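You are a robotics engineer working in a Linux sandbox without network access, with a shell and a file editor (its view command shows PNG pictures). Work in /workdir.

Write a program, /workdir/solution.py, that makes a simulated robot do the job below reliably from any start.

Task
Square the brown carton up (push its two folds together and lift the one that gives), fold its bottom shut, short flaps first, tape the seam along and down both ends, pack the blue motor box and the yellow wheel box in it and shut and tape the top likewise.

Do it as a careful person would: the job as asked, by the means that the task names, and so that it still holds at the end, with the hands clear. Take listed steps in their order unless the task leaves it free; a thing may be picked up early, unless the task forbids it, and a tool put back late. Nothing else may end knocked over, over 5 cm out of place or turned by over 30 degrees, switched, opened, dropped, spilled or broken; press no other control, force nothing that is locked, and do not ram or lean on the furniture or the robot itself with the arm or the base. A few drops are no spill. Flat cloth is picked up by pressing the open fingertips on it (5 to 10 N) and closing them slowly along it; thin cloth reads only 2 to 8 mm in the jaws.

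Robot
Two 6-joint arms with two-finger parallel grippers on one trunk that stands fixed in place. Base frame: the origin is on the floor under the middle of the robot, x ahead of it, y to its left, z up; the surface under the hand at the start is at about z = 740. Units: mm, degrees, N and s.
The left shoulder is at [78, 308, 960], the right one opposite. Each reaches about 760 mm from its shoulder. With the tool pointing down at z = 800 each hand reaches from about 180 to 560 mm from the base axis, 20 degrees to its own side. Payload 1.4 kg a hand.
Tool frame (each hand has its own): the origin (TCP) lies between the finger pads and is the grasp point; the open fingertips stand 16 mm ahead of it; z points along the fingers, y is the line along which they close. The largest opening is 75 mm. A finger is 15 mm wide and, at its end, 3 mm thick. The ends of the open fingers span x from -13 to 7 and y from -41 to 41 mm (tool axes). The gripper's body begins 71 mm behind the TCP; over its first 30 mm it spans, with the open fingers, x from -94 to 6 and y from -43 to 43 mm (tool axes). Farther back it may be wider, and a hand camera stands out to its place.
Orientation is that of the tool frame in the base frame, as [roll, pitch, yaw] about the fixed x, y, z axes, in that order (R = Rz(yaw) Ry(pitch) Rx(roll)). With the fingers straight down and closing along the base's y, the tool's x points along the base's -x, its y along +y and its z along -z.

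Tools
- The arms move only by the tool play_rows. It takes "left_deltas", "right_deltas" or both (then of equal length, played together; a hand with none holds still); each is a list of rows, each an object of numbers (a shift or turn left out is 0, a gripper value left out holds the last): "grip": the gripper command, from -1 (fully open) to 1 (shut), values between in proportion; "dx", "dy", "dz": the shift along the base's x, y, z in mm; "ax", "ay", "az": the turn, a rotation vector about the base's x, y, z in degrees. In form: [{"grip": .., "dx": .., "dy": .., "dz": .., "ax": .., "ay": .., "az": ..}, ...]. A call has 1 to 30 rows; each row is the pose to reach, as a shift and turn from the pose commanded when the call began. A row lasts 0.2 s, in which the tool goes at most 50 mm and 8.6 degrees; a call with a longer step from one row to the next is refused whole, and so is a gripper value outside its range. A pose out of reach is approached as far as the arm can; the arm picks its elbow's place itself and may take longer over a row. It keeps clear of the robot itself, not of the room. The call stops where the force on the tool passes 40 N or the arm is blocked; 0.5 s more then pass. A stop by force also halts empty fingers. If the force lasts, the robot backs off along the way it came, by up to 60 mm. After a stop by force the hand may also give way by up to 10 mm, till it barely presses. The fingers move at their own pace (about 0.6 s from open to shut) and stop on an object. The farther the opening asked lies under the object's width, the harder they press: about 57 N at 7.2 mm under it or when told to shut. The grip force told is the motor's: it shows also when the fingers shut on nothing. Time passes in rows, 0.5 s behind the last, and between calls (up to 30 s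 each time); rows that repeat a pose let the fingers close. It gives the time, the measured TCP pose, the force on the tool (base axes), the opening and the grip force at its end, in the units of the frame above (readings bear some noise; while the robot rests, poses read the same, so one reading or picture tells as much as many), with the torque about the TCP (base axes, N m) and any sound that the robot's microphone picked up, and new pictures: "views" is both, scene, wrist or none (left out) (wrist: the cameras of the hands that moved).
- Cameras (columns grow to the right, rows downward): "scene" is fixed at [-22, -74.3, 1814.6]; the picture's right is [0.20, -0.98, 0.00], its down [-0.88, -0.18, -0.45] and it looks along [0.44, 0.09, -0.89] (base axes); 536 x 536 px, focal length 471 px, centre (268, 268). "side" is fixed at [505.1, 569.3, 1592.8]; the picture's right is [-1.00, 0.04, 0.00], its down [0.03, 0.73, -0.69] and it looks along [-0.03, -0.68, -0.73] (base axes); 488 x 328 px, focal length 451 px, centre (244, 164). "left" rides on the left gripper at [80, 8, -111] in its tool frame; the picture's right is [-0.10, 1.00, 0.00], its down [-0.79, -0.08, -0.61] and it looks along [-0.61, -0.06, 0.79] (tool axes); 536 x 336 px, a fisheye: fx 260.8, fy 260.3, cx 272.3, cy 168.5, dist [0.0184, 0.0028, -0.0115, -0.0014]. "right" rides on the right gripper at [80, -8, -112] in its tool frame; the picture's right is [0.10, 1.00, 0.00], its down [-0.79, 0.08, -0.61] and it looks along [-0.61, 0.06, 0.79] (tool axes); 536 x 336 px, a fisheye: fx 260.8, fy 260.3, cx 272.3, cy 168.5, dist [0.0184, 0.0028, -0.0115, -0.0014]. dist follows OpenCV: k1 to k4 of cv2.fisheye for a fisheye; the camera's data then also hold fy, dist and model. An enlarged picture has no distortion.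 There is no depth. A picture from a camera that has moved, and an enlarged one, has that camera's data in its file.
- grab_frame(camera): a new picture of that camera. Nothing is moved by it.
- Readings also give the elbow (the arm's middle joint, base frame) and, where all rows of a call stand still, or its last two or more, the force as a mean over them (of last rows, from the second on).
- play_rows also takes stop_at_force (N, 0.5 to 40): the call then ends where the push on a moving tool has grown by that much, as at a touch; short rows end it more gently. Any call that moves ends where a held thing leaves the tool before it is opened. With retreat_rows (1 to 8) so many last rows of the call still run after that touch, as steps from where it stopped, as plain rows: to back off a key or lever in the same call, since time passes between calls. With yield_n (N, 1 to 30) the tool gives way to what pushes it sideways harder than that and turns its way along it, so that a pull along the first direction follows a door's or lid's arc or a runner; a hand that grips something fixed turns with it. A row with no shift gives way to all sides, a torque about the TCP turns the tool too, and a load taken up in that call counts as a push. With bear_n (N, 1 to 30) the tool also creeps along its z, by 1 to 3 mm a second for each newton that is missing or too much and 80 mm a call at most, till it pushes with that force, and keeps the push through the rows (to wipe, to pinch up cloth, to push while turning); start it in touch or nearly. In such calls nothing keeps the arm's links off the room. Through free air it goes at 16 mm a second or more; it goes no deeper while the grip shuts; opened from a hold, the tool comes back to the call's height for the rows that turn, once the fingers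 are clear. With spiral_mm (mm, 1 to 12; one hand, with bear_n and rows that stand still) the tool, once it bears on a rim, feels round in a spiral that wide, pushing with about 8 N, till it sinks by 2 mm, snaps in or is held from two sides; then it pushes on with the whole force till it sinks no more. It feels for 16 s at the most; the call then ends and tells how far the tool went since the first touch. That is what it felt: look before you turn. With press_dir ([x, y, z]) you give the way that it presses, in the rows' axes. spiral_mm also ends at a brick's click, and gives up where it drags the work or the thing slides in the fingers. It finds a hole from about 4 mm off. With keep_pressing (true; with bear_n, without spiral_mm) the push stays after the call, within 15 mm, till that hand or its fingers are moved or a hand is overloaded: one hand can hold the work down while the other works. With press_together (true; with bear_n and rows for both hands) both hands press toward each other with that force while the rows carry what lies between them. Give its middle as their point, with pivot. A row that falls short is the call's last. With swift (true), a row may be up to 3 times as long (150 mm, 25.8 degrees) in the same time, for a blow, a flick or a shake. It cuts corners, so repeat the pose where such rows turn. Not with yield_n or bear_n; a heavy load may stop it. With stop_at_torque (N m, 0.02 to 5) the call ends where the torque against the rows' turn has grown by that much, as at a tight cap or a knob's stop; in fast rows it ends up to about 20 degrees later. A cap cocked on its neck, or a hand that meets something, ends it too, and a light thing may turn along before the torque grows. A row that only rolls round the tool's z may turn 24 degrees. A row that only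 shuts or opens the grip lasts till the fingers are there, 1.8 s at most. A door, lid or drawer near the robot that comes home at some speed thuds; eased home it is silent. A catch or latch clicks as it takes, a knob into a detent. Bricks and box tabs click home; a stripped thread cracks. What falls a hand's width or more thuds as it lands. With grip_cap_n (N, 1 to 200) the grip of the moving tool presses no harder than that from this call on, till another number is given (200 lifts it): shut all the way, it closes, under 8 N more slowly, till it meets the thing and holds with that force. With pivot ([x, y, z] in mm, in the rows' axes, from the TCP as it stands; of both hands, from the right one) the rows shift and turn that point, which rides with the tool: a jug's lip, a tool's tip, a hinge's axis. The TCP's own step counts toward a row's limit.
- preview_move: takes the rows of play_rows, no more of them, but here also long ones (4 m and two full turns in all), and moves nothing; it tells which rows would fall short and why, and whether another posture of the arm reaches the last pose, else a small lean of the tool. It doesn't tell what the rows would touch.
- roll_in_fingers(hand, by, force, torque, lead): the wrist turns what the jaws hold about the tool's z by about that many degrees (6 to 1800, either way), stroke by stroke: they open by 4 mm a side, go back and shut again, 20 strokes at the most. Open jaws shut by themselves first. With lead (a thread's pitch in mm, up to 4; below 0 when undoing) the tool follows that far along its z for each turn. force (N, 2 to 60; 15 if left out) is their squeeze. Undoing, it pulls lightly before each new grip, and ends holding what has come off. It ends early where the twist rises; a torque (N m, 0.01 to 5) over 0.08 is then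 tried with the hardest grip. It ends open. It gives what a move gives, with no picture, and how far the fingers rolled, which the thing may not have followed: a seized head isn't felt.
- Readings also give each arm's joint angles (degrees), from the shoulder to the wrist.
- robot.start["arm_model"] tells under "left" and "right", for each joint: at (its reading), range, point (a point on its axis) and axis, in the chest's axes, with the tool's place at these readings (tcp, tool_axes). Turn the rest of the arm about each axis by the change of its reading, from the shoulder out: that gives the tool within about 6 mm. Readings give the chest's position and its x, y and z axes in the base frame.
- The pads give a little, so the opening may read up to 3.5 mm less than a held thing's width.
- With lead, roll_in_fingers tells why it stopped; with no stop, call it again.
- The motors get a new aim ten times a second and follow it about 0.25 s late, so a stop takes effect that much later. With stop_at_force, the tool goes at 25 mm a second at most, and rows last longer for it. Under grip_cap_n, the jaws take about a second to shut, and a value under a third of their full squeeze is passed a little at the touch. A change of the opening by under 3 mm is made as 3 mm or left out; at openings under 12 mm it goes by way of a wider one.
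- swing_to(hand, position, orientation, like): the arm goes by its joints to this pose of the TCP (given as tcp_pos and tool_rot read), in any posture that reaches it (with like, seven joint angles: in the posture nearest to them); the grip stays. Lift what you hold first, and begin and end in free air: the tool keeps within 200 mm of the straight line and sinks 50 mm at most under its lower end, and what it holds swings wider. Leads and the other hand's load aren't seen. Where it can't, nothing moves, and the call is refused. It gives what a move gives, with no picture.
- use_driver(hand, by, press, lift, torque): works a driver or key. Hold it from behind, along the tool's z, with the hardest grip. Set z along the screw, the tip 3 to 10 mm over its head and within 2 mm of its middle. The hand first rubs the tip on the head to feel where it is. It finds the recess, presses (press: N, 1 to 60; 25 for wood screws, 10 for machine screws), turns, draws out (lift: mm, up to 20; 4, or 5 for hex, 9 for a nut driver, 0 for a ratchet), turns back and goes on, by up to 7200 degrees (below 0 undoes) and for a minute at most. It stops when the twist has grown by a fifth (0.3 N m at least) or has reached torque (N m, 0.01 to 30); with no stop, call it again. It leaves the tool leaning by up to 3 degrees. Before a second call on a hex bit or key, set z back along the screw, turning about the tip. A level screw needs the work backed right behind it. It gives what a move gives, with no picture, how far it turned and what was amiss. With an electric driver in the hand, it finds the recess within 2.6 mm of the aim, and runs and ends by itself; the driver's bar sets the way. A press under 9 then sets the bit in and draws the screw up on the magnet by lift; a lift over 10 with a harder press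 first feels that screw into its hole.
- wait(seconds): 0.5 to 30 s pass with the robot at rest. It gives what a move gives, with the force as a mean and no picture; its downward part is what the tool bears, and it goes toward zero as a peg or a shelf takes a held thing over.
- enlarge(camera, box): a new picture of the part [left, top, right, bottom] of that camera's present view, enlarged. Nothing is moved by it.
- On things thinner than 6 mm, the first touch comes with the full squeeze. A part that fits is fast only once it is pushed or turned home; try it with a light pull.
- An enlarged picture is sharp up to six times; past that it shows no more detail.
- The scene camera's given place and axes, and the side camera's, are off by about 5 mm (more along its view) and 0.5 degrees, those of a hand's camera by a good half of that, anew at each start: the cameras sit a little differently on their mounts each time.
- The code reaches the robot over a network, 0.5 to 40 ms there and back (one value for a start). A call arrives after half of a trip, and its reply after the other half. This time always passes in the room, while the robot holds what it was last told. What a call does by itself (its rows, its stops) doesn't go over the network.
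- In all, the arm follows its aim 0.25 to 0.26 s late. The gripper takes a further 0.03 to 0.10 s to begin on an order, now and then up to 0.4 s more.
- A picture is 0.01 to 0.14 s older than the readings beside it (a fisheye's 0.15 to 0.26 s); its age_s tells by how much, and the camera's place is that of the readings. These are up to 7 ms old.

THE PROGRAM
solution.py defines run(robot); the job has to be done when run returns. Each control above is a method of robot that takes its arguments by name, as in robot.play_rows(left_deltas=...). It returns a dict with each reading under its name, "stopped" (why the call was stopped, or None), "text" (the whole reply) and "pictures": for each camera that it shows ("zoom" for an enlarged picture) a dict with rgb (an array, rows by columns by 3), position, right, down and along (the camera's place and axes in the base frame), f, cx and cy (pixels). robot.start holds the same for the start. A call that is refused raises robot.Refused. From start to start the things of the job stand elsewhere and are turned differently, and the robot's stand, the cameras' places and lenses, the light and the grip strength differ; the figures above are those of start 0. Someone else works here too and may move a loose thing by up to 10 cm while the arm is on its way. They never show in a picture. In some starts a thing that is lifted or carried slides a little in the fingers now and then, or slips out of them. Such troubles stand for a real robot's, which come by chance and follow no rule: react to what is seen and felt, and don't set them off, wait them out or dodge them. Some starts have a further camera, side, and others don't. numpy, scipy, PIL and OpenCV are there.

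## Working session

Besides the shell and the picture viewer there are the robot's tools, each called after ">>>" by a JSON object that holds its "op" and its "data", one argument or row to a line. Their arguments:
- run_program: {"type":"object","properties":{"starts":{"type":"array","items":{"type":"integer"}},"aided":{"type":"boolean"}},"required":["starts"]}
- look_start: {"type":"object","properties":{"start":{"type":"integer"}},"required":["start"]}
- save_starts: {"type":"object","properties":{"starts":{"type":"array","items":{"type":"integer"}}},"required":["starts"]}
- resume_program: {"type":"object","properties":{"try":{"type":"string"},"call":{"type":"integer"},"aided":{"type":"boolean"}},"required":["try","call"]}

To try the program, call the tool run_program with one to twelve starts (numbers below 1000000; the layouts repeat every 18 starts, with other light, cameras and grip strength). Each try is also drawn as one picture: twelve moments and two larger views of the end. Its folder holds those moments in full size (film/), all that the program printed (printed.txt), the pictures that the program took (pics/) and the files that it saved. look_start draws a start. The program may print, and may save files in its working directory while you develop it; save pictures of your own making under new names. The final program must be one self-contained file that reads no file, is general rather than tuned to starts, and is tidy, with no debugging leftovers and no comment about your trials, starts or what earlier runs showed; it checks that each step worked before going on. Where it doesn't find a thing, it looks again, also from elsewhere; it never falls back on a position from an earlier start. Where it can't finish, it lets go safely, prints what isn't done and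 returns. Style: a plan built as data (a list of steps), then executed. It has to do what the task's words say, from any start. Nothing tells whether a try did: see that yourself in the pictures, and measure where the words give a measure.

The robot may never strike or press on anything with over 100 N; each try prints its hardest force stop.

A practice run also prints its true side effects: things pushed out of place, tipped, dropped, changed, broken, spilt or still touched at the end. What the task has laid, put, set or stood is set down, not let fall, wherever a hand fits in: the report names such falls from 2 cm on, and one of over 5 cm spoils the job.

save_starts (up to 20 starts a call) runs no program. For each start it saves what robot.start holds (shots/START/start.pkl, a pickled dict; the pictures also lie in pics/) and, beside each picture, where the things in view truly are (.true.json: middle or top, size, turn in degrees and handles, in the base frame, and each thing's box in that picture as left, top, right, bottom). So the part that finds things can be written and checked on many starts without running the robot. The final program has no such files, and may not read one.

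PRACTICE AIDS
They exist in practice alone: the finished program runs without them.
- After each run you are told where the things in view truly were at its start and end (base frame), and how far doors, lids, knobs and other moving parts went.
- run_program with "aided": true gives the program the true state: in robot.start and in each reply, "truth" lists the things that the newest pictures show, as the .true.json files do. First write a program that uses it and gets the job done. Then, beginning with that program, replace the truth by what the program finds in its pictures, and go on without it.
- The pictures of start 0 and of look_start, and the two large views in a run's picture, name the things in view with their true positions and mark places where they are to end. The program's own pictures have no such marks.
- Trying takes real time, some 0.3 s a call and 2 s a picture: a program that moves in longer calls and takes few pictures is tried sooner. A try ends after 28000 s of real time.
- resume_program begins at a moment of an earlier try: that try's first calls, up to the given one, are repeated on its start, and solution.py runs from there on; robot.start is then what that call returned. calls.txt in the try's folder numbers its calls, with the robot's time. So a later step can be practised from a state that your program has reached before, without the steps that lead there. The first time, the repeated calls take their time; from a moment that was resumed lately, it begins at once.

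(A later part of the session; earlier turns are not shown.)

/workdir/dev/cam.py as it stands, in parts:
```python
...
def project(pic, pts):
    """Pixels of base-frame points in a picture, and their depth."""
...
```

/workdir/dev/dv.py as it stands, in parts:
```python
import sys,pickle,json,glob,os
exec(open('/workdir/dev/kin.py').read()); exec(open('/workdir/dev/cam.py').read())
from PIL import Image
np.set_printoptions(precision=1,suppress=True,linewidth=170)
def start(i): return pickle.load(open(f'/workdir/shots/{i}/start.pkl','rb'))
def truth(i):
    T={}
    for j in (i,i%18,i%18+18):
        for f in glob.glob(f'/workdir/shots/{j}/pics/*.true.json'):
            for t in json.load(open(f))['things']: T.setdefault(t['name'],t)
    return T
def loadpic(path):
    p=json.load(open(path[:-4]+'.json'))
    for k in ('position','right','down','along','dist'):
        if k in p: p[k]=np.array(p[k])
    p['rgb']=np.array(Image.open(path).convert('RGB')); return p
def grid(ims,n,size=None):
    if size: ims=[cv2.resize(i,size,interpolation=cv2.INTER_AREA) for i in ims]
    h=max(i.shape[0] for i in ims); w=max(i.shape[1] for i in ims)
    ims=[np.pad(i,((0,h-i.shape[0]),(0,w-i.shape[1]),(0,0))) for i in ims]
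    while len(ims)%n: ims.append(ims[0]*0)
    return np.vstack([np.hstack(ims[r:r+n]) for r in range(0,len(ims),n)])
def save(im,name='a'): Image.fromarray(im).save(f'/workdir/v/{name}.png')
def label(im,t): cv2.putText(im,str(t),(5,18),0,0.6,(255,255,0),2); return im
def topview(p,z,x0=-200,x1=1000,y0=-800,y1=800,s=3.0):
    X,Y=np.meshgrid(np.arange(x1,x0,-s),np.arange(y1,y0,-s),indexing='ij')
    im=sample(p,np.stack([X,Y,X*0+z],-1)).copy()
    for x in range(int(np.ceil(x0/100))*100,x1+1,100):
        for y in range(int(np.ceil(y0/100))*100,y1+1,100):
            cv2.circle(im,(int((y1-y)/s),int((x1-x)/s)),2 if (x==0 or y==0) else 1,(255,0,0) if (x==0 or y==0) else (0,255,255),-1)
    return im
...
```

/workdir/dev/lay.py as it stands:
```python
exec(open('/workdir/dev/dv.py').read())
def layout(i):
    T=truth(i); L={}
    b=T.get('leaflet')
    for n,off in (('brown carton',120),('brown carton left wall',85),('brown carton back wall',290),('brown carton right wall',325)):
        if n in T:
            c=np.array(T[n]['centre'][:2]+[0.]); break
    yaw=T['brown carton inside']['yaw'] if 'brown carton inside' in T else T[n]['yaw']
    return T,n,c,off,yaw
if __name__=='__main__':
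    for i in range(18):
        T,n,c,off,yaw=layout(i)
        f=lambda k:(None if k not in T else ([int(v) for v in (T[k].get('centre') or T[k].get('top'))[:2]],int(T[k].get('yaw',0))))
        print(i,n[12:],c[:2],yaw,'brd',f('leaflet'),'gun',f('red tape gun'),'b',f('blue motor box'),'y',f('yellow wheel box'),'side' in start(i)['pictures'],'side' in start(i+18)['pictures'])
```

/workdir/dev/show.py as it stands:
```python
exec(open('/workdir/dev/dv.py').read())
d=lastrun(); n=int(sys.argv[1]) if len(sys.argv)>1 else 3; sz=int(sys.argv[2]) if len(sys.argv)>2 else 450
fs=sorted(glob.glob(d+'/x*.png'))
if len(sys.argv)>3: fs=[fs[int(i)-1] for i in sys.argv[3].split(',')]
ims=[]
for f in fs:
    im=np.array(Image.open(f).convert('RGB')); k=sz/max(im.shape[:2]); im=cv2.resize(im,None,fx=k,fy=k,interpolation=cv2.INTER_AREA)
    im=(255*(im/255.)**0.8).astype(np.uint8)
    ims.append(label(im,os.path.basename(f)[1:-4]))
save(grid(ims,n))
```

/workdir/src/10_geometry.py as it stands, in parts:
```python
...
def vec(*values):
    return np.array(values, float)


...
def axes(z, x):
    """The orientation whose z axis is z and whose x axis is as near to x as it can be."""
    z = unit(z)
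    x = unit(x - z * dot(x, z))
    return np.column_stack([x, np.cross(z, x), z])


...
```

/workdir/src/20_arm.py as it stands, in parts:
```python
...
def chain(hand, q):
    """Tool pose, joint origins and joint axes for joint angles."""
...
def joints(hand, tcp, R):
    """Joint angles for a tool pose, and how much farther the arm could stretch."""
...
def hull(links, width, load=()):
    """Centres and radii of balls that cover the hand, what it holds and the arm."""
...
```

```bash
cd /workdir; for f in e3 e9 e14 e18 e19 e20 e21 f1 f2; do echo "#### $f"; cat dev/$f.py; echo; done; python3 dev/lay.py
```

```text
#### e3
def run(robot):
    x=X(robot)
    def look(): x.shot('scene','s',at=(430,50,800),size=600); x.angles()
    def low(p,R): return np.array(p,float)-R@vec(0,-37.5,16),R
    x.go('a',left=((430,240,900),down(180),1),right=((430,-190,900),down(180),-1),quiet=True)
    RL=down(180,35,-90); RR=down(180,22,90)
    cx,yl=430,205; yr=yl-410
    x.go('b',left=tipat((cx,yl+14,765),RL),right=low((cx,yr-14,765),RR),quiet=True)
    x.go('t',left=tipat((cx,yl+14,735),RL),right=low((cx,yr-14,735),RR),v=6,quiet=True)
    tl,tr=x.pose('left')[0],x.pose('right')[0]
    pl,pr=tl+(0,0,2),tr+(0,0,9.5)
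    x.go('u',left=(pl+(0,0,.7),RL),right=(pr+(0,0,.7),RR),quiet=True)
    x.go('in',left=(pl+(0,-20,.7),RL),right=(pr+(0,20,.7),RR),v=4,quiet=True)
    x.go('push',left=[(pl+(0,-28,1),RL),(pl+(0,-48,1),RL)],right=[(pr+(0,30,20),RR),(pr+(0,54,25),RR)],v=5)
    look()
    def cor(a,dy=0,dz=0): return low((430,-35-170*math.cos(a*D2R)+dy,744+170*math.sin(a*D2R)+dz),RR)
    x.go('arc',left=(pl+(0,-25,0),RL),right=cor(25,20,0),v=8); look()
    for a,dy,dz in ((45,5,-5),(65,-3,-15),(85,-5,-26),(102,-3,-30)):
        x.go('arc%d'%a,right=cor(a,dy,dz),v=8)
    look()
    x.go('press',right=cor(102,-3,-40),v=4)
    x.go('lout',left=[(pl+(0,50,10),RL),((400,400,930),down(180))],quiet=True); look()
    for a in (120,135,150):
        x.go('arc%d'%a,right=cor(a,-3-0.6*(a-102),-40),v=8); look()
    x.go('up',right=[cor(a,-3-0.6*(a-102),-40+(150-a)) for a in (135,120,105,90)],v=10); look()

#### e9
def run(robot):
    x=X(robot)
    def look(at=(430,40,850),size=600):
        x.shot('side','d',at=at,size=size); T=dict(x.T); x.shot('scene','s',at=at,size=size); x.T={**T,**x.T}; x.angles()
    a=vec(0,1,0); n=vec(1,0,0)
    def pin(h,P,phi,gap,F=0,cone=14):
        s=-SIDE[h]
        if h=='left': phi+=20
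        d=n*math.sin(phi*D2R)-UP*math.cos(phi*D2R); z=s*a*math.cos(cone*D2R)+d*math.sin(cone*D2R)
        return (*loaded(h,*tipat(P-s*a*(121+gap),axes(z,-n)),s*a*F),1)
    def both(*ws): return {h:[pin(h,*w) for w in ws] for h in SIDE}
    P=vec(394,72,829)
    x.go('a',right=[((400,-130,960),down(180,20,90),1),pin('right',P+(0,0,80),30,40)],left=[((400,330,930),down(180),1),pin('left',P+(0,0,80),30,25)],quiet=True)
    x.go('b',**both((P,30,18)))
    x.go('c',**both((P,30,0),(P,30,0,3)),v=6); look()
    x.go('d',**both((P+(0,-10,40),30,0,3),(P+(10,-50,125),30,0,3)),v=10); look()
    x.go('d',**both((P+(40,-60,105),30,0,3),(P+(50,-60,82),30,0,3)),v=10); look()
    x.go('g',**both((P+(50,-60,82),30,0,0),(P+(50,-60,82),30,30,0)),v=8)
    x.go('a',right=((330,-260,1000),down(180,20,0)),left=((330,300,1000),down(180,20,0))); look()

#### e14
def run(robot):
    x=X(robot)
    def look(at=(480,-330,790),size=500):
        x.shot('side','d',at=at,size=size); T=dict(x.T); x.shot('scene','s',at=at,size=size); x.T={**T,**x.T}; print(x.T.get('red tape gun'))
    B=vec(488,-331,0)
    x.go('a',left=((380,200,1050),down(180,30,0)),right=[((380,-200,1030),down(180,30,0)),(B+UP*880,down(150),-0.3)],quiet=True)
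    x.go('b',right=(B+UP*825,down(150)))
    x.shot('right','r',at=B+UP*795,size=160)
    x.go('c',right=(B+UP*803,down(150)),v=5)
    x.shot('right','r',at=B+UP*795,size=160)
    x.grip('right',1)
    x.shot('right','r',at=B+UP*795,size=160)
    x.go('u',right=(B+UP*809,down(150)),v=5)
    x.go('t',right=(B+UP*809+vec(-20,-20,0),down(190)),w=4); look()
    x.go('t',right=(B+UP*809+vec(-20,-20,0),down(230)),w=4)
    x.shot('right','r',at=B+UP*795,size=260)
    x.grip('right',-0.3)
    x.go('t',right=(B+UP*880+vec(-20,-20,0),down(230)),w=4); look()

#### e18
def run(robot):
    x=X(robot)
    def look(at=(436,8,900),size=500):
        x.shot('scene','s',at=at,size=size); T=dict(x.T); x.shot('side','d',at=at,size=size); x.T={**T,**x.T}; x.angles()
    C=vec(437,7,0)
    def pf(yaw,back=0,g=0.0,up=0):
        Z=rot(UP,yaw); a=Z@vec(0,-1,0); n=Z@vec(1,0,0)
        R=axes(-UP+a*math.tan(66*D2R),-a)
        return C+n*87-a*90+UP*(980+up)-a*back,R,g
    B=vec(488,-331,0)
    x.go('a',right=[((380,-200,1030),down(180,30,0)),(B+UP*880,down(150),-0.3)],left=jpath('left',x.cmd['left'],pf(-1,60,0,0)),quiet=True)
    x.go('b',right=(B+UP*825,down(150)),left=pf(-1),quiet=True)
    x.go('c',right=(B+UP*803,down(150)),v=5,quiet=True)
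    x.grip('right',1,quiet=True)
    x.go('t',right=[(B+UP*809,down(150)),(B+UP*809+vec(-20,-20,0),down(230))],w=4,quiet=True)
    x.grip('right',-0.3,quiet=True)
    x.go('t',right=(B+UP*880+vec(-20,-20,0),down(230)),w=4,quiet=True)
    x.grip('left',1,quiet=True)
    x.go('yaw',left=[pf(y,0,1) for y in range(9,70,10)],v=15,w=5)
    x.grip('left',0,quiet=True)
    x.go('b',left=pf(69,70,0,20),quiet=True); look()
    T=dirv(160); a=np.cross(T,UP)
    def lf(h,phi,s_=60,gap=0,F=3,t=40,pitch=30):
        s=SIDE[h]; i=-s*a
        z=unit(-UP+i*math.tan(t*D2R)-T*math.tan((pitch if h=='left' else 0)*D2R)*1.5); R=axes(z,T if h=='left' else -i)
        e=UP*math.cos(phi*D2R)+i*math.sin(phi*D2R); m=i*math.cos(phi*D2R)-UP*math.sin(phi*D2R)
        P=C-i*85+UP*927+e*s_-m*(6+gap)
        return (*loaded(h,P-z*16-R[:,0]*(4 if h=='right' else 0),R,m*F,P),1)
    def both(*ws): return {h:[lf(h,*w) for w in ws] for h in SIDE}
    x.go('a',right=jpath('right',x.cmd['right'],lf('right',0,60,50,0)),left=[lf('left',0,110,50,0),lf('left',0,60,50,0)],quiet=True)
    x.go('b',**both((0,60,0,0),(15,),(30,),(45,),(60,),(75,),(92,55,0,5)),v=8); look()
    x.go('l',left=[lf('left',60,60,0,0),lf('left',30,90,0,0),straddle(C,T,30,1020,0,side=15)],quiet=True)
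    x.go('l',left=[straddle(C,T,30,970,2,side=10),straddle(C,T,30,931,5),straddle(C,T,30,931,18)],v=8); look()
    G=rot(UP,90); g=vec(475,-389,769); R=G@gripR(GT); p=g+G@GRIP
    x.go('r',right=[lf('right',90,50,40,0),lf('right',0,100,60,0)],quiet=True)
    x.go('g',right=jpath('right',x.cmd['right'],(p+UP*70,R,-0.2))+[(p,R)],quiet=True)
    x.grip('right',1,quiet=True)
    x.go('g',right=(p+UP*70,R),v=15,quiet=True)
    x.go('g',right=jpath('right',x.cmd['right'],gcmd(C-T*170-a*120+UP*900,160,355))+[gcmd(C-T*160+UP*880,160,355)],hold=2); look(); ginfo(x)

#### e19
def run(robot):
    x=X(robot)
    def look(at=(436,8,900),size=500):
        x.shot('scene','s',at=at,size=size); T=dict(x.T); x.shot('side','d',at=at,size=size); x.T={**T,**x.T}; x.angles()
    C=vec(431,13,0)
    def pf(yaw,back=0,g=0.0,up=0):
        Z=rot(UP,yaw); a=Z@vec(0,-1,0); n=Z@vec(1,0,0)
        R=axes(-UP+a*math.tan(66*D2R),-a)
        return C+n*87-a*90+UP*(980+up)-a*back,R,g
    T=dirv(159); a=np.cross(T,UP)
    def lf(h,phi,s_=60,gap=0,F=3,t=40,pitch=30):
        s=SIDE[h]; i=-s*a
        z=unit(-UP+i*math.tan(t*D2R)-T*math.tan((pitch if h=='left' else 0)*D2R)*1.5); R=axes(z,T if h=='left' else -i)
        e=UP*math.cos(phi*D2R)+i*math.sin(phi*D2R); m=i*math.cos(phi*D2R)-UP*math.sin(phi*D2R)
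        P=C-i*85+UP*927+e*s_-m*(6+gap)
        return (*loaded(h,P-z*16-R[:,0]*(4 if h=='right' else 0),R,m*F,P),1)
    def both(*ws): return {h:[lf(h,*w) for w in ws] for h in SIDE}
    x.upd(x.r.wait(seconds=10))
    x.go('b',**both((60,60,0,0),(30,90,0,0),(10,110,40,0)),quiet=True); look()
    x.go('b',right=lf('right',0,100,120,0),quiet=True)
    x.go('l',left=[straddle(C,T,30,1020,0)],quiet=True)
    x.go('l',left=[straddle(C,T,30,970,2),straddle(C,T,30,931,5),straddle(C,T,30,931,18)],v=8); look()
    G=rot(UP,90); g=vec(475,-389,769); R=G@gripR(GT); p=g+G@GRIP
    x.go('g',right=jpath('right',x.cmd['right'],(p+UP*70,R,-0.2)),hold=3,quiet=True); x.go('g',right=(p,R),v=15)
    x.grip('right',1,quiet=True)
    x.go('g',right=(p+UP*70,R),v=15,quiet=True)
    x.go('g',right=jpath('right',x.cmd['right'],gcmd(C-T*170-a*120+UP*900,160,355))+[gcmd(C-T*160+UP*880,160,355)],hold=2); look(); ginfo(x)

#### e20
def run(robot):
    C=vec(429,12,0); psi=159; T=dirv(psi); a=np.cross(T,UP); M=np.array([T,a,UP]); zt=931
    x=X(robot)
    def look(s=0,size=330):
        x.shot('scene','s',at=C+T*s+UP*910,size=size); x.shot('side','d',at=C+T*s+UP*910,size=size); x.angles()
    def info(tag):
        F,res=gforce(x.cmd['right'],*x.pose('right')); r,G=groller(x)
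        print(tag,'roller',M@(r-C),'A %.0f'%(270+math.degrees(math.atan2(-G[2,0],-G[:,0]@T))),'w',(M@G[:,2])[::2]*57.3,'F',M@F,[l for l in x.last['text'].split('\n') if 'heard' in l])
    def g(s,z,k,F,A,pull=1,r=12):
        n=UP*math.sin(k*D2R)-T*math.cos(k*D2R); t=UP*math.cos(k*D2R)+T*math.sin(k*D2R)
        return gcmd(C+T*s+UP*(zt+z)+n*r,psi,A,-n*F+t*pull)
    def go(tag,*ws,v=6,**kw): x.go(tag,right=[g(*w) for w in ws],v=v,quiet=True,**kw); info(tag)
    go('touch',(-144,-60,0,0,356,0),(-124,-60,0,0,356,0),(-124,-60,0,5,356,0),hold=2)
    go('up',(-124,-8,0,5,356))
    for k in (30,60,90): go(k,*[(-116,-8,kk,5+kk/45,356-kk/15,1,20) for kk in (k-20,k-10,k)])
    go('top',(-70,0,90,7,347)); go('top',(-25,0,90,7,345))
    x.go('l',left=[straddle(C,T,30,zt,3),straddle(C,T,35,zt+25,0),aside(C,T,30,zt+25,0),aside(C,T,10,zt,2),aside(C,T,10,zt,18)],v=12); look()
    go('top',(40,0,90,7,332)); go('top',(116,0,90,7,318)); 
    for k in (120,150,180): go(k,*[(116,-8,kk,7-(kk-90)/45,318-(kk-90)/15,1,20) for kk in (k-20,k-10,k)])
    go('down',(124,-35,180,5,312));go('down',(124,-62,180,5,312)); look(60)
    for A in (318,324,330,336): go('cut',(124,-62,180,5,A,0),hold=1)
    go('off',(124,-62,180,0,336,0),(150,-50,180,0,330,0),(170,20,180,0,330,0))
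    x.go('g',right=gcmd(C+T*170+UP*950-a*150,psi,330)); look(60)

#### e21
def run(robot):
    C=vec(429,12,0); psi=159; T=dirv(psi); a=np.cross(T,UP); M=np.array([T,a,UP]); zt=931
    x=X(robot)
    def look(s=0,size=330):
        x.shot('scene','s',at=C+T*s+UP*910,size=size); x.shot('side','d',at=C+T*s+UP*910,size=size); x.angles()
    def info(tag):
        F,res=gforce(x.cmd['right'],*x.pose('right')); r,G=groller(x)
        print(tag,'roller',M@(r-C),'A %.0f'%(270+math.degrees(math.atan2(-G[2,0],-G[:,0]@T))),'w',(M@G[:,2])[::2]*57.3,'F',M@F,[l for l in x.last['text'].split('\n') if 'heard' in l])
    def g(s,z,k,F,A,pull=1,r=12):
        n=UP*math.sin(k*D2R)-T*math.cos(k*D2R); t=UP*math.cos(k*D2R)+T*math.sin(k*D2R)
        return gcmd(C+T*s+UP*(zt+z)+n*r,psi,A,-n*F+t*pull)
    def go(tag,*ws,v=6,**kw): x.go(tag,right=[g(*w) for w in ws],v=v,quiet=True,**kw); info(tag)
    go('top',(105,0,90,7,320)); go('top',(116,0,90,4,318)); go('top',(126,0,90,4,318)); go('top',(138,0,90,4,316)); 
    go('wall',(124,-16,180,0,315),(124,-16,180,5,315)); look(120,200)
    go('down',(124,-38,180,5,314));go('down',(124,-62,180,5,314)); look(120,200)
    for A in (320,326,332,338): go('cut',(124,-62,180,5,A,0),hold=1)
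    look(120,200)
    go('off',(124,-62,180,0,338,0))
    go('off',(134,-62,180,0,338,0))
    go('off',(150,-62,180,0,338,0))
    go('off',(170,20,180,0,330,0))
    x.go('g',right=gcmd(C+T*170+UP*950-a*150,psi,330)); look(100,200)

#### f1
def run(robot):
    j=Dev(robot); H=j.hands
    j.bench=Bench(vec(683,0,0),vec(1,0,0)); j.carton=Carton(vec(429,14,0),159,'bottom',90,90)
    j.boxes={'blue motor box':Box(vec(545,365,0),-132,BOXES['blue motor box']),'yellow wheel box':Box(vec(311,380,0),75,BOXES['yellow wheel box'])}
    H.shift({'left':UP*120},15)
    g=Gun(vec(475,-389,0),90); R=turn(UP*90)@GUN_TOOL; p=g.place(GUN_GRIP)
    load=np.column_stack([(GUN_BALLS[:,:3]-GUN_GRIP)@GUN_TOOL,GUN_BALLS[:,3]]); w=((GUN_MASS-GUN_GRIP)@GUN_TOOL,4.0)
    j.load['right']=load
    s={'right':aim('right',[Station(p+UP*h,R,width=22) for h in (70,10,-6)],[],point=0*UP,weight=w)}
    j.travel({'right':s['right'].q[0]}); j.play(s,1,pace=8)
    H.follow({'right':joints('right',p,R)[0]}); H.jaws(['right'],45); H.shift({'right':UP*90},20); j.load['right']=(); j.gun=g
    j.couple(90); j.st('coupled'); j.peek()
    C=j.carton.centre; n=j.carton.across
    P=C-n*15+UP*(876-40)
    pins=[(P+UP*30,90,50,0),(P,90,18,0),(P,90,0,0),(P,90,0,5),(P+UP*40,90,0,5),(P*FLAT+UP*900,90,0,5),(P*FLAT+UP*835,90,0,5),(P*FLAT+UP*835,90,0,0),(P*FLAT+UP*835,90,20,0),(P*FLAT+UP*865,90,50,0)]
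    s=j.swing_strokes(j.carton,pins); j.start(s,0); j.play(s,1,4,pace=6,rest=2); j.st('pinched'); j.peek()
    j.play(s,4,5,pace=5); j.st('up'); j.peek()
    j.play(s,5,6,pace=5); j.st('up'); j.peek(cams=['side']); H.wait(0.5); j.peek(cams=['side']); H.wait(3); j.peek()
    j.play(s,6,7,pace=5); j.st('down'); j.peek()
    j.play(s,7); j.peek()

#### f2
def run(robot):
    j=Dev(robot); H=j.hands
    j.bench=Bench(vec(683,0,0),vec(1,0,0)); j.carton=Carton(vec(389,10,0),92,'top'); j.gun=Gun(vec(480,-388,0),88)
    j.boxes={'blue motor box':Box(vec(545,365,0),-132,BOXES['blue motor box']),'yellow wheel box':Box(vec(311,380,0),75,BOXES['yellow wheel box'])}
    s,n=j.short_strokes(j.carton,107); j.start(s,40); j.play(s,1,n,pace=8); j.peek(); H.wait(10); j.play(s,n,pace=15); j.peek()
    j.carton=j.carton._replace(short=72)
    j.couple(159); j.peek()
    s,n=j.long_strokes(j.carton); j.start(s,0); j.play(s,1,4,pace=8); j.peek(); j.play(s,4,6,pace=8); j.st('45'); j.peek(); j.play(s,6,n,pace=8); j.st('92'); j.peek()

0  [ 511. -171.] -136.0 brd ([669, -372], -132) gun ([183, -499], -27) b ([668, -21], -43) y ([592, 81], -133) True True
1  [ 507. -263.] -132.0 brd None gun None b ([625, -92], -8) y ([694, 45], 60) True True
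2  [ 340. -203.] -133.0 brd ([543, -440], -136) gun ([110, -522], -55) b ([653, -31], 40) y ([446, -22], 86) True True
3  [383.  92.] -109.0 brd None gun ([401, -357], 24) b ([518, 289], 74) y ([270, 397], 15) True True
4  [260.   2.] -67.0 brd ([595, -90], -88) gun ([371, -413], 11) b ([407, 360], -66) y ([312, 227], -31) True True
5  [ 435. -173.] -135.0 brd ([586, -445], -135) gun ([147, -495], -35) b ([675, 42], 145) y ([694, -146], -107) True True
6  [ 506. -244.] -135.0 brd None gun ([218, -566], -35) b ([684, -140], -2) y ([595, -11], -154) True True
7  left wall [498. 106.] -86.0 brd None gun ([499, -362], 10) b ([584, 368], -155) y ([373, 344], -115) True True
8  [ 400. -209.] -135.0 brd ([551, -480], -135) gun ([112, -530], -35) b ([642, -71], -25) y ([535, -119], -45) True True
9  [430.  85.] -90.0 brd None gun ([454, -346], 10) b ([545, 365], -132) y ([311, 380], 75) True True
10  [ 329. -138.] -135.0 brd ([480, -409], -135) gun ([41, -460], -35) b ([629, -71], -54) y ([393, 88], 136) True True
11  [ 285. -114.] -130.0 brd ([498, -383], -135) gun ([31, -442], -47) b ([506, 4], -145) y ([434, 81], -8) True True
12  [ 329. -138.] -135.0 brd ([480, -409], -135) gun ([41, -460], -35) b ([595, 54], -35) y ([549, -30], -58) True True
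13  [351. 121.] -82.0 brd ([697, 55], -90) gun ([480, -366], 34) b ([336, 425], 148) y ([579, 337], -21) True True
14  [ 293. -173.] -135.0 brd ([445, -445], -135) gun ([6, -495], -35) b ([461, -76], 36) y ([556, 36], 117) True True
15  left wall [ 495. -113.] -135.0 brd ([621, -409], -135) gun ([182, -460], -35) b ([746, -37], -169) y ([548, 136], 106) True True
16  [484. -53.] -119.0 brd ([657, -445], -135) gun ([248, -452], -18) b ([709, -88], 30) y ([697, 83], -89) True True
17  [355. 100.] -92.0 brd None gun ([545, -336], -3) b ([532, 264], -93) y ([556, 453], -66) True True
```

```bash
cd /workdir; cat > dev/lay2.py <<'E'
exec(open('/workdir/dev/dv.py').read())
for i in (0,1,3,4,6,7,9,17):
    T=truth(i); print(i,{k:{a:b for a,b in t.items() if a in('centre','top','yaw','size','tilt')} for k,t in T.items() if 'carton' not in k or k in('brown carton','brown carton inside')})
ims=[label(topview(start(i)['pictures']['scene'],745,x0=-100,x1=900,y0=-700,y1=600,s=4.0),i) for i in range(18)]
save(grid(ims,5))
E
python3 dev/lay2.py | cut -c1-900
```

```text
0 {'brown carton': {'centre': [511.0, -171.0, 742.0], 'size': [240.0, 101.0, 4.0], 'yaw': -136.0, 'tilt': 0}, 'blue motor box': {'centre': [668.0, -21.0, 764.0], 'size': [85.0, 52.0, 48.0], 'yaw': -43.0, 'tilt': 0}, 'brown carton inside': {'top': [480.0, -139.0, 828.0], 'size': [228.0, 158.0], 'yaw': -136.0}, 'yellow wheel box': {'centre': [592.0, 81.0, 760.0], 'size': [75.0, 50.0, 40.0], 'yaw': -133.0, 'tilt': 0}, 'red tape gun': {'centre': [183.0, -499.0, 769.0], 'size': [307.0, 125.0, 58.0], 'yaw': -27.0, 'tilt': 0}, 'leaflet': {'centre': [669.0, -372.0, 873.0], 'size': [420.0, 193.0, 265.0], 'yaw': -132.0, 'tilt': 0}}
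1 {'brown carton': {'centre': [507.0, -263.0, 742.0], 'size': [240.0, 101.0, 4.0], 'yaw': -132.0, 'tilt': 0}, 'blue motor box': {'centre': [625.0, -92.0, 764.0], 'size': [85.0, 52.0, 48.0], 'yaw': -8.0, 'tilt': 0}, 'brown carton inside': {'top': [474.0, -233.0, 828.0], 'size': [228.0, 158.0], 'yaw': -132.0}, 'yellow wheel box': {'centre': [694.0, 45.0, 760.0], 'size': [75.0, 50.0, 40.0], 'yaw': 60.0, 'tilt': 0}}
3 {'brown carton': {'centre': [383.0, 92.0, 742.0], 'size': [240.0, 101.0, 4.0], 'yaw': -109.0, 'tilt': 0}, 'blue motor box': {'centre': [518.0, 289.0, 764.0], 'size': [85.0, 52.0, 48.0], 'yaw': 74.0, 'tilt': 0}, 'brown carton inside': {'top': [341.0, 107.0, 828.0], 'size': [228.0, 158.0], 'yaw': -109.0}, 'yellow wheel box': {'centre': [270.0, 397.0, 760.0], 'size': [75.0, 50.0, 40.0], 'yaw': 15.0, 'tilt': 0}, 'red tape gun': {'centre': [401.0, -357.0, 769.0], 'size': [307.0, 125.0, 58.0], 'yaw': 24.0, 'tilt': 0}}
4 {'brown carton': {'centre': [260.0, 2.0, 742.0], 'size': [240.0, 101.0, 4.0], 'yaw': -67.0, 'tilt': 0}, 'blue motor box': {'centre': [407.0, 360.0, 764.0], 'size': [85.0, 52.0, 48.0], 'yaw': -66.0, 'tilt': 0}, 'brown carton inside': {'top': [219.0, -15.0, 828.0], 'size': [228.0, 158.0], 'yaw': -67.0}, 'yellow wheel box': {'centre': [312.0, 227.0, 760.0], 'size': [75.0, 50.0, 40.0], 'yaw': -31.0, 'tilt': 0}, 'red tape gun': {'centre': [371.0, -413.0, 769.0], 'size': [307.0, 125.0, 58.0], 'yaw': 11.0, 'tilt': 0}, 'leaflet': {'centre': [595.0, -90.0, 873.0], 'size': [420.0, 193.0, 265.0], 'yaw': -88.0, 'tilt': 0}}
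6 {'brown carton': {'centre': [506.0, -244.0, 742.0], 'size': [240.0, 101.0, 4.0], 'yaw': -135.0, 'tilt': 0}, 'blue motor box': {'centre': [684.0, -140.0, 764.0], 'size': [85.0, 52.0, 48.0], 'yaw': -2.0, 'tilt': 0}, 'brown carton inside': {'top': [474.0, -212.0, 828.0], 'size': [228.0, 158.0], 'yaw': -135.0}, 'yellow wheel box': {'centre': [595.0, -11.0, 760.0], 'size': [75.0, 50.0, 40.0], 'yaw': -154.0, 'tilt': 0}, 'red tape gun': {'centre': [218.0, -566.0, 769.0], 'size': [307.0, 125.0, 58.0], 'yaw': -35.0, 'tilt': 0}}
7 {'blue motor box': {'centre': [584.0, 368.0, 764.0], 'size': [85.0, 52.0, 48.0], 'yaw': -155.0, 'tilt': 0}, 'brown carton inside': {'top': [456.0, 68.0, 828.0], 'size': [228.0, 158.0], 'yaw': -86.0}, 'yellow wheel box': {'centre': [373.0, 344.0, 760.0], 'size': [75.0, 50.0, 40.0], 'yaw': -115.0, 'tilt': 0}, 'red tape gun': {'centre': [499.0, -362.0, 769.0], 'size': [307.0, 125.0, 58.0], 'yaw': 10.0, 'tilt': 0}}
9 {'blue motor box': {'centre': [545.0, 365.0, 764.0], 'size': [85.0, 52.0, 48.0], 'yaw': -132.0, 'tilt': 0}, 'brown carton inside': {'top': [385.0, 85.0, 828.0], 'size': [228.0, 158.0], 'yaw': -90.0}, 'yellow wheel box': {'centre': [311.0, 380.0, 760.0], 'size': [75.0, 50.0, 40.0], 'yaw': 75.0, 'tilt': 0}, 'red tape gun': {'centre': [454.0, -346.0, 769.0], 'size': [307.0, 125.0, 58.0], 'yaw': 10.0, 'tilt': 0}, 'brown carton': {'centre': [430.0, 85.0, 742.0], 'size': [240.0, 101.0, 4.0], 'yaw': -90.0, 'tilt': 0}}
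17 {'brown carton': {'centre': [355.0, 100.0, 742.0], 'size': [240.0, 101.0, 4.0], 'yaw': -92.0, 'tilt': 0}, 'blue motor box': {'centre': [532.0, 264.0, 764.0], 'size': [85.0, 52.0, 48.0], 'yaw': -93.0, 'tilt': 0}, 'brown carton inside': {'top': [311.0, 102.0, 828.0], 'size': [228.0, 158.0], 'yaw': -92.0}, 'yellow wheel box': {'centre': [556.0, 453.0, 760.0], 'size': [75.0, 50.0, 40.0], 'yaw': -66.0, 'tilt': 0}, 'red tape gun': {'centre': [545.0, -336.0, 769.0], 'size': [307.0, 125.0, 58.0], 'yaw': -3.0, 'tilt': 0}}
```

View /workdir/v/a.png

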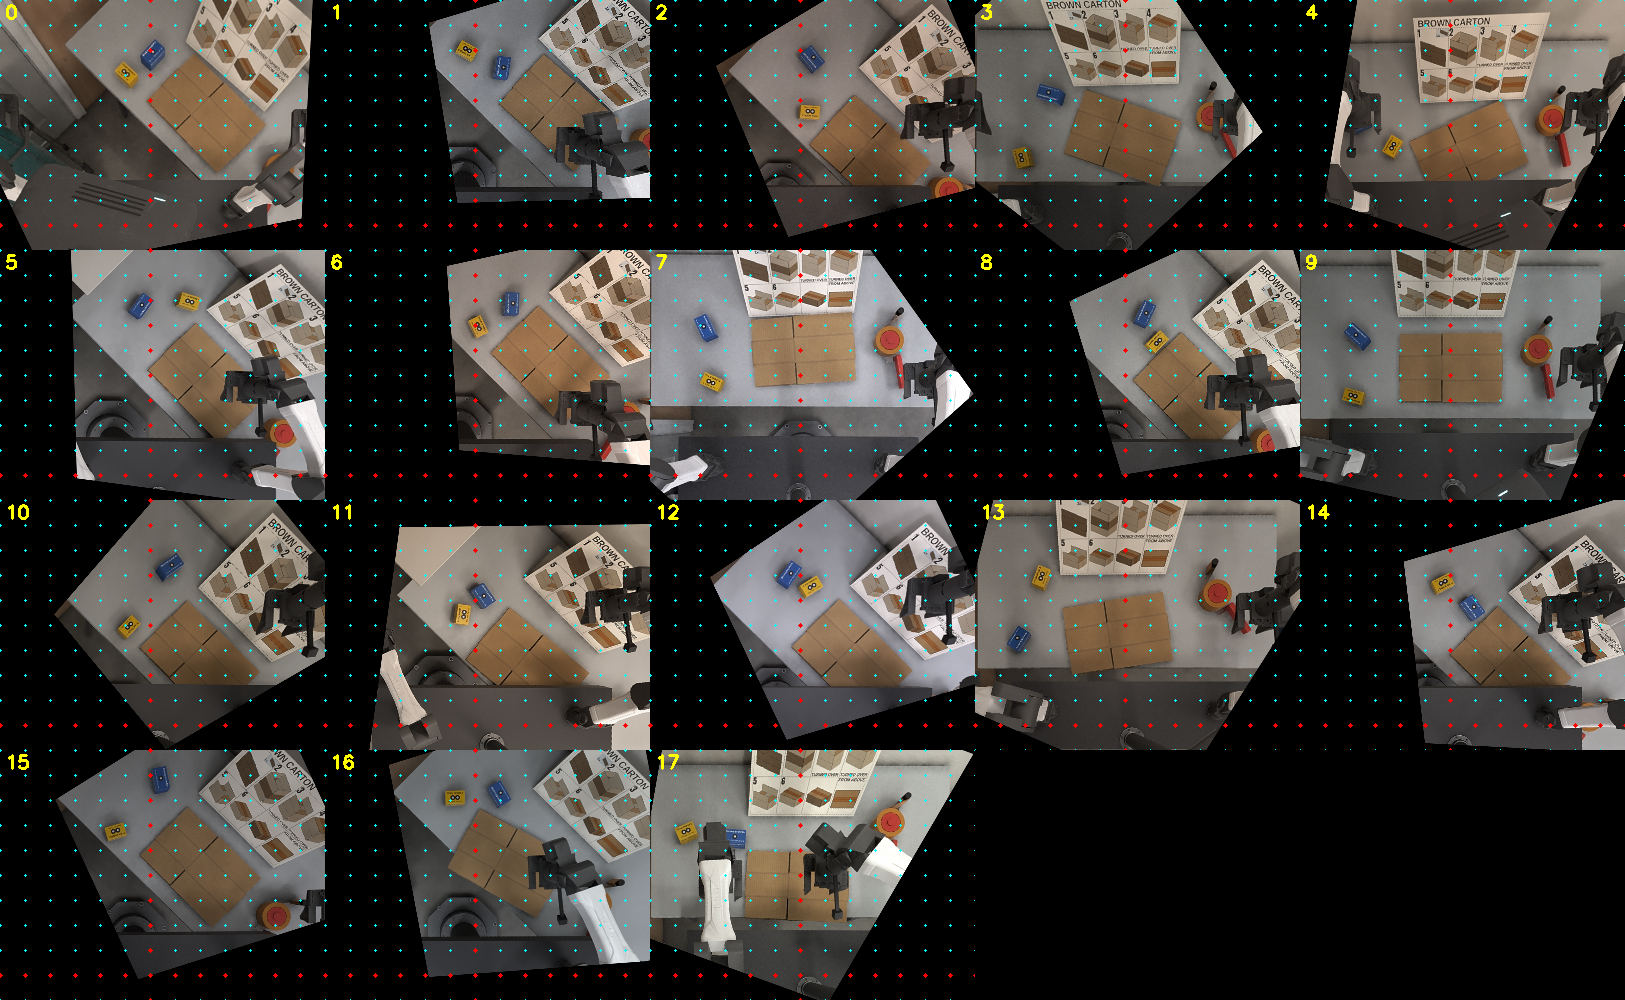

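```bash
cd /workdir; ls runs/048*/ ; cat runs/048*/printed.txt; python3 dev/show.py 2 700 5,6
```

```text
calls.txt
cmd.json
film
film.png
pics
printed.txt
solution.py
x01_si.png
x02_sc.png
x03_si.png
x04_sc.png
x05_si.png
x06_sc.png
x07_si.png
x08_sc.png
x09_si.png
x10_sc.png
x11_si.png
x12_sc.png
x13_si.png
x14_sc.png
   blue motor box left 0 -14
   margins {'left': (11, 20)}
   route 45
[178] gripped |l p[553.7 376.3 780.1] e[-0.7  0.9  0.1] F[-3.6 -1.7  0.8] w57.3 
[179] lifted |l p[553.3 375.6 866.6] e[-1.1  0.2 -3.4] F[ 1.7  0.8 -3.9] w52.8 
   margins {'left': (12, 3)}
   route 39
[181] down |l p[401.2   8.3 788.3] e[ 0.2 -2.1  2.3] F[-5.8  5.9  3.5] w51.9 
  [183] bbf:90 btf:1 bw:90 fbf:90 ftf:0 lbf:89 ltf:0 lw:89 rbf:89 rtf:0 rw:89 in [389.0, 10.0, 748.0] -88.0 front [475.0, 13.0, 792.0] 90 ('b', [400.0, 18.0, 771.0], 93.0) ('y', [311.0, 380.0, 760.0], 75.0)
  [190] bbf:90 btf:1 bw:90 fbf:90 ftf:0 lbf:89 ltf:0 lw:89 rbf:89 rtf:0 rw:89 in [389.0, 10.0, 748.0] -88.0 front [475.0, 13.0, 792.0] 90 ('b', [442.0, 24.0, 770.0], 99.0) ('y', [311.0, 380.0, 760.0], 75.0)
   yellow wheel box left 8 0
   margins {'left': (13, 2)}
   route 47
[194] gripped |l p[310.1 379.3 771.8] e[-0.9 -0.7 -0.2] F[-0.6  0.1 -0.3] w48.9 
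[195] lifted |l p[311.4 379.  860.9] e[ 0.4 -1.  -1.1] F[ 0.3  0.7 -0.9] w48.9 
   margins {'left': (13, 2)}
   route 38
[197] down |l p[389.    3.7 785.5] e[ 14.5 -19.8   7.5] F[-4.1  1.4 10.1] w48.9 
  [199] bbf:90 btf:1 bw:90 fbf:90 ftf:0 lbf:89 ltf:0 lw:89 rbf:89 rtf:-7 rw:89 in [389.0, 10.0, 749.0] -88.0 front [476.0, 13.0, 792.0] 89 ('b', [443.0, 23.0, 770.0], 98.0) ('y', [390.0, -2.0, 778.0], -88.0)
  [203] bbf:90 btf:1 bw:90 fbf:90 ftf:0 lbf:89 ltf:0 lw:89 rbf:89 rtf:-1 rw:89 in [392.0, 11.0, 748.0] -89.0 front [478.0, 13.0, 792.0] 90 ('b', [447.0, 23.0, 770.0], 95.0) ('y', [383.0, 6.0, 766.0], -81.0)
   margins {'left': (13, 3), 'right': (6, 14)}
   route 50
  [210] bbf:90 btf:1 bw:90 fbf:90 ftf:0 lbf:89 ltf:113 lw:89 rbf:89 rtf:141 rw:89 in [392.0, 11.0, 748.0] -89.0 front [478.0, 13.0, 792.0] 90 ('b', [447.0, 23.0, 770.0], 95.0) ('y', [383.0, 6.0, 766.0], -82.0)
  [214] bbf:90 btf:1 bw:90 fbf:90 ftf:0 lbf:89 ltf:68 lw:89 rbf:89 rtf:86 rw:89 in [392.0, 11.0, 748.0] -89.0 front [478.0, 12.0, 792.0] 90 ('b', [448.0, 23.0, 770.0], 95.0) ('y', [383.0, 6.0, 765.0], -82.0)
   margins {'left': (5, 23), 'right': (7, 20)}
   route 37
  [220] bbf:90 btf:1 bw:90 fbf:90 ftf:0 lbf:89 ltf:68 lw:89 rbf:89 rtf:86 rw:89 in [407.0, 1.0, 748.0] -21.0 front [438.0, 82.0, 792.0] 90 ('b', [417.0, 57.0, 770.0], 162.0) ('y', [408.0, -9.0, 765.0], -14.0)
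```

View /workdir/v/a.png

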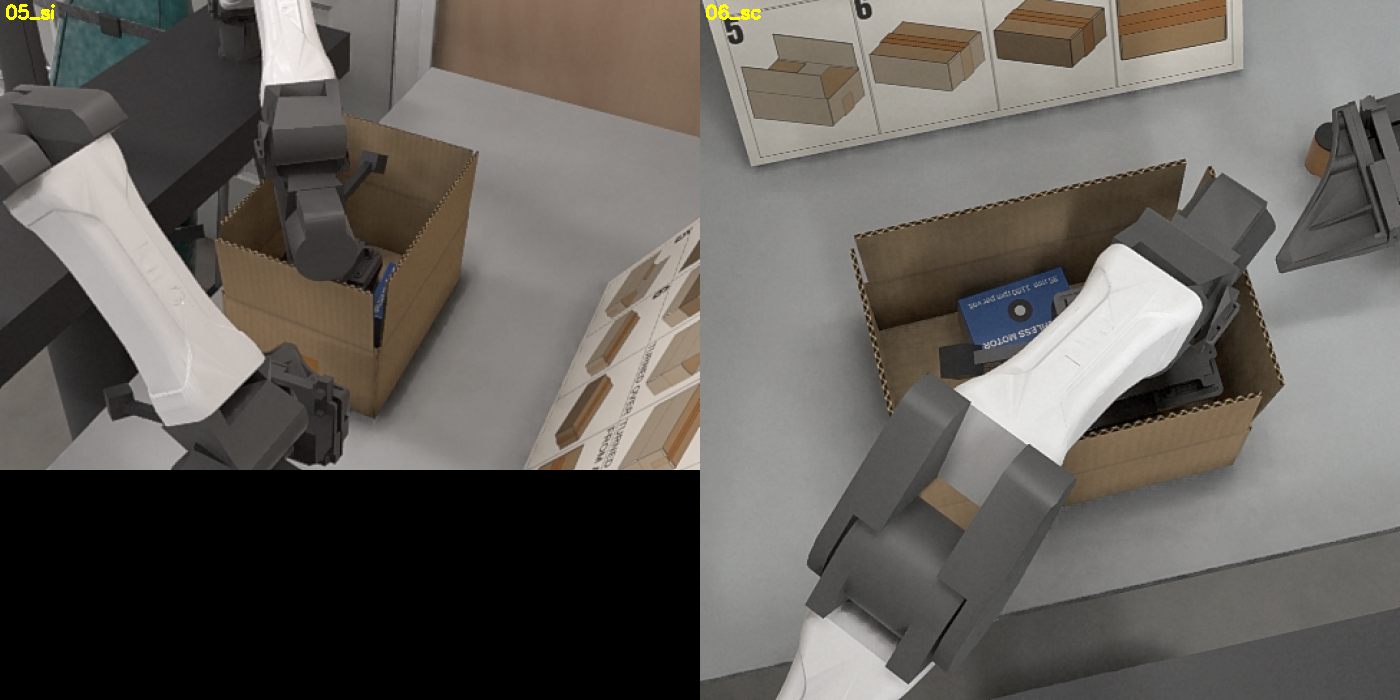

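```bash
cd /workdir; cat > dev/dv2.py <<'E'
import sys,pickle,json,glob,os,time
for _f in sorted(glob.glob('/workdir/src/*.py')): exec(compile(open(_f).read(),_f,'exec'))
from PIL import Image
_s=open('/workdir/dev/dv.py').read(); exec(_s[_s.index('from PIL'):])
if 'project' not in globals(): exec(open('/workdir/dev/cam.py').read())
E
cat > /tmp/t.py <<'E'
exec(open('/workdir/dev/dv2.py').read())
d=glob.glob('/workdir/runs/048*')[0]
c=[e for e in json.load(open(d+'/cmd.json')) if e[0]<=197][-1][1]['left']
R=np.array(c[1]); tcp=vec(389,3.7,785.5); q=joints('left',tcp,R)[0]; L=chain('left',q); print(q)
fs=sorted(glob.glob(d+'/pics/*zoom.png')); print(fs)
ims=[]
for f in fs[4:6]:
    p=loadpic(f); k=700/p['rgb'].shape[1]; im=cv2.resize(p['rgb'],None,fx=k,fy=k)
    C,r=hull(L,49)
    under=L.axes[4]*-1
    ex=[L.origins[4]-under*u+(L.origins[3]-L.origins[4])*0.55 for u in (0,30,60)]
    for P,rad,col in [(a,b,(0,255,0)) for a,b in zip(C,r) if b>28]+[(a,30,(255,0,0)) for a in ex]:
        px,z=project(p,P); cv2.circle(im,tuple(int(v*k) for v in px),int(rad*p['f']/z*k),col,1)
    ims.append(im)
save(grid(ims,2))
E
python3 /tmp/t.py
```

```text
[ 47.6  63.   55.   68.   95.2 -40.1]
['/workdir/runs/048_start9/pics/218_zoom.png', '/workdir/runs/048_start9/pics/227_zoom.png', '/workdir/runs/048_start9/pics/228_zoom.png', '/workdir/runs/048_start9/pics/235_zoom.png', '/workdir/runs/048_start9/pics/236_zoom.png', '/workdir/runs/048_start9/pics/245_zoom.png', '/workdir/runs/048_start9/pics/246_zoom.png', '/workdir/runs/048_start9/pics/249_zoom.png', '/workdir/runs/048_start9/pics/250_zoom.png', '/workdir/runs/048_start9/pics/257_zoom.png', '/workdir/runs/048_start9/pics/258_zoom.png', '/workdir/runs/048_start9/pics/262_zoom.png', '/workdir/runs/048_start9/pics/263_zoom.png', '/workdir/runs/048_start9/pics/269_zoom.png',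 '/workdir/runs/048_start9/pics/270_zoom.png']
```

View /workdir/v/a.png

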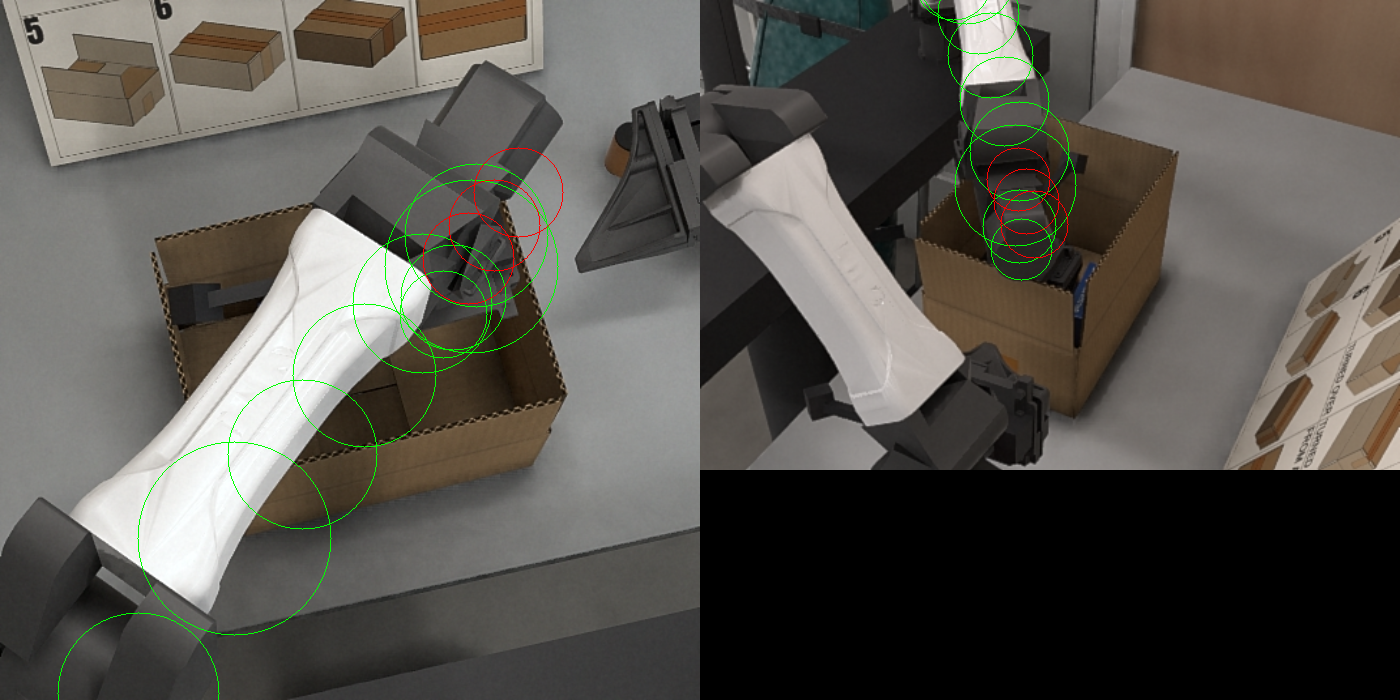

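```bash
cd /workdir; sed -i 's/fs\[4:6\]/fs[5:7]/; s/for u in (0,30,60)/for u in (35,70)/; s/\*0.55 for/*0.0 for/; s/; print(fs)//; s/(a,30,(255/(a,33,(255/' /tmp/t.py; python3 /tmp/t.py
```

```text
[ 47.6  63.   55.   68.   95.2 -40.1]
```

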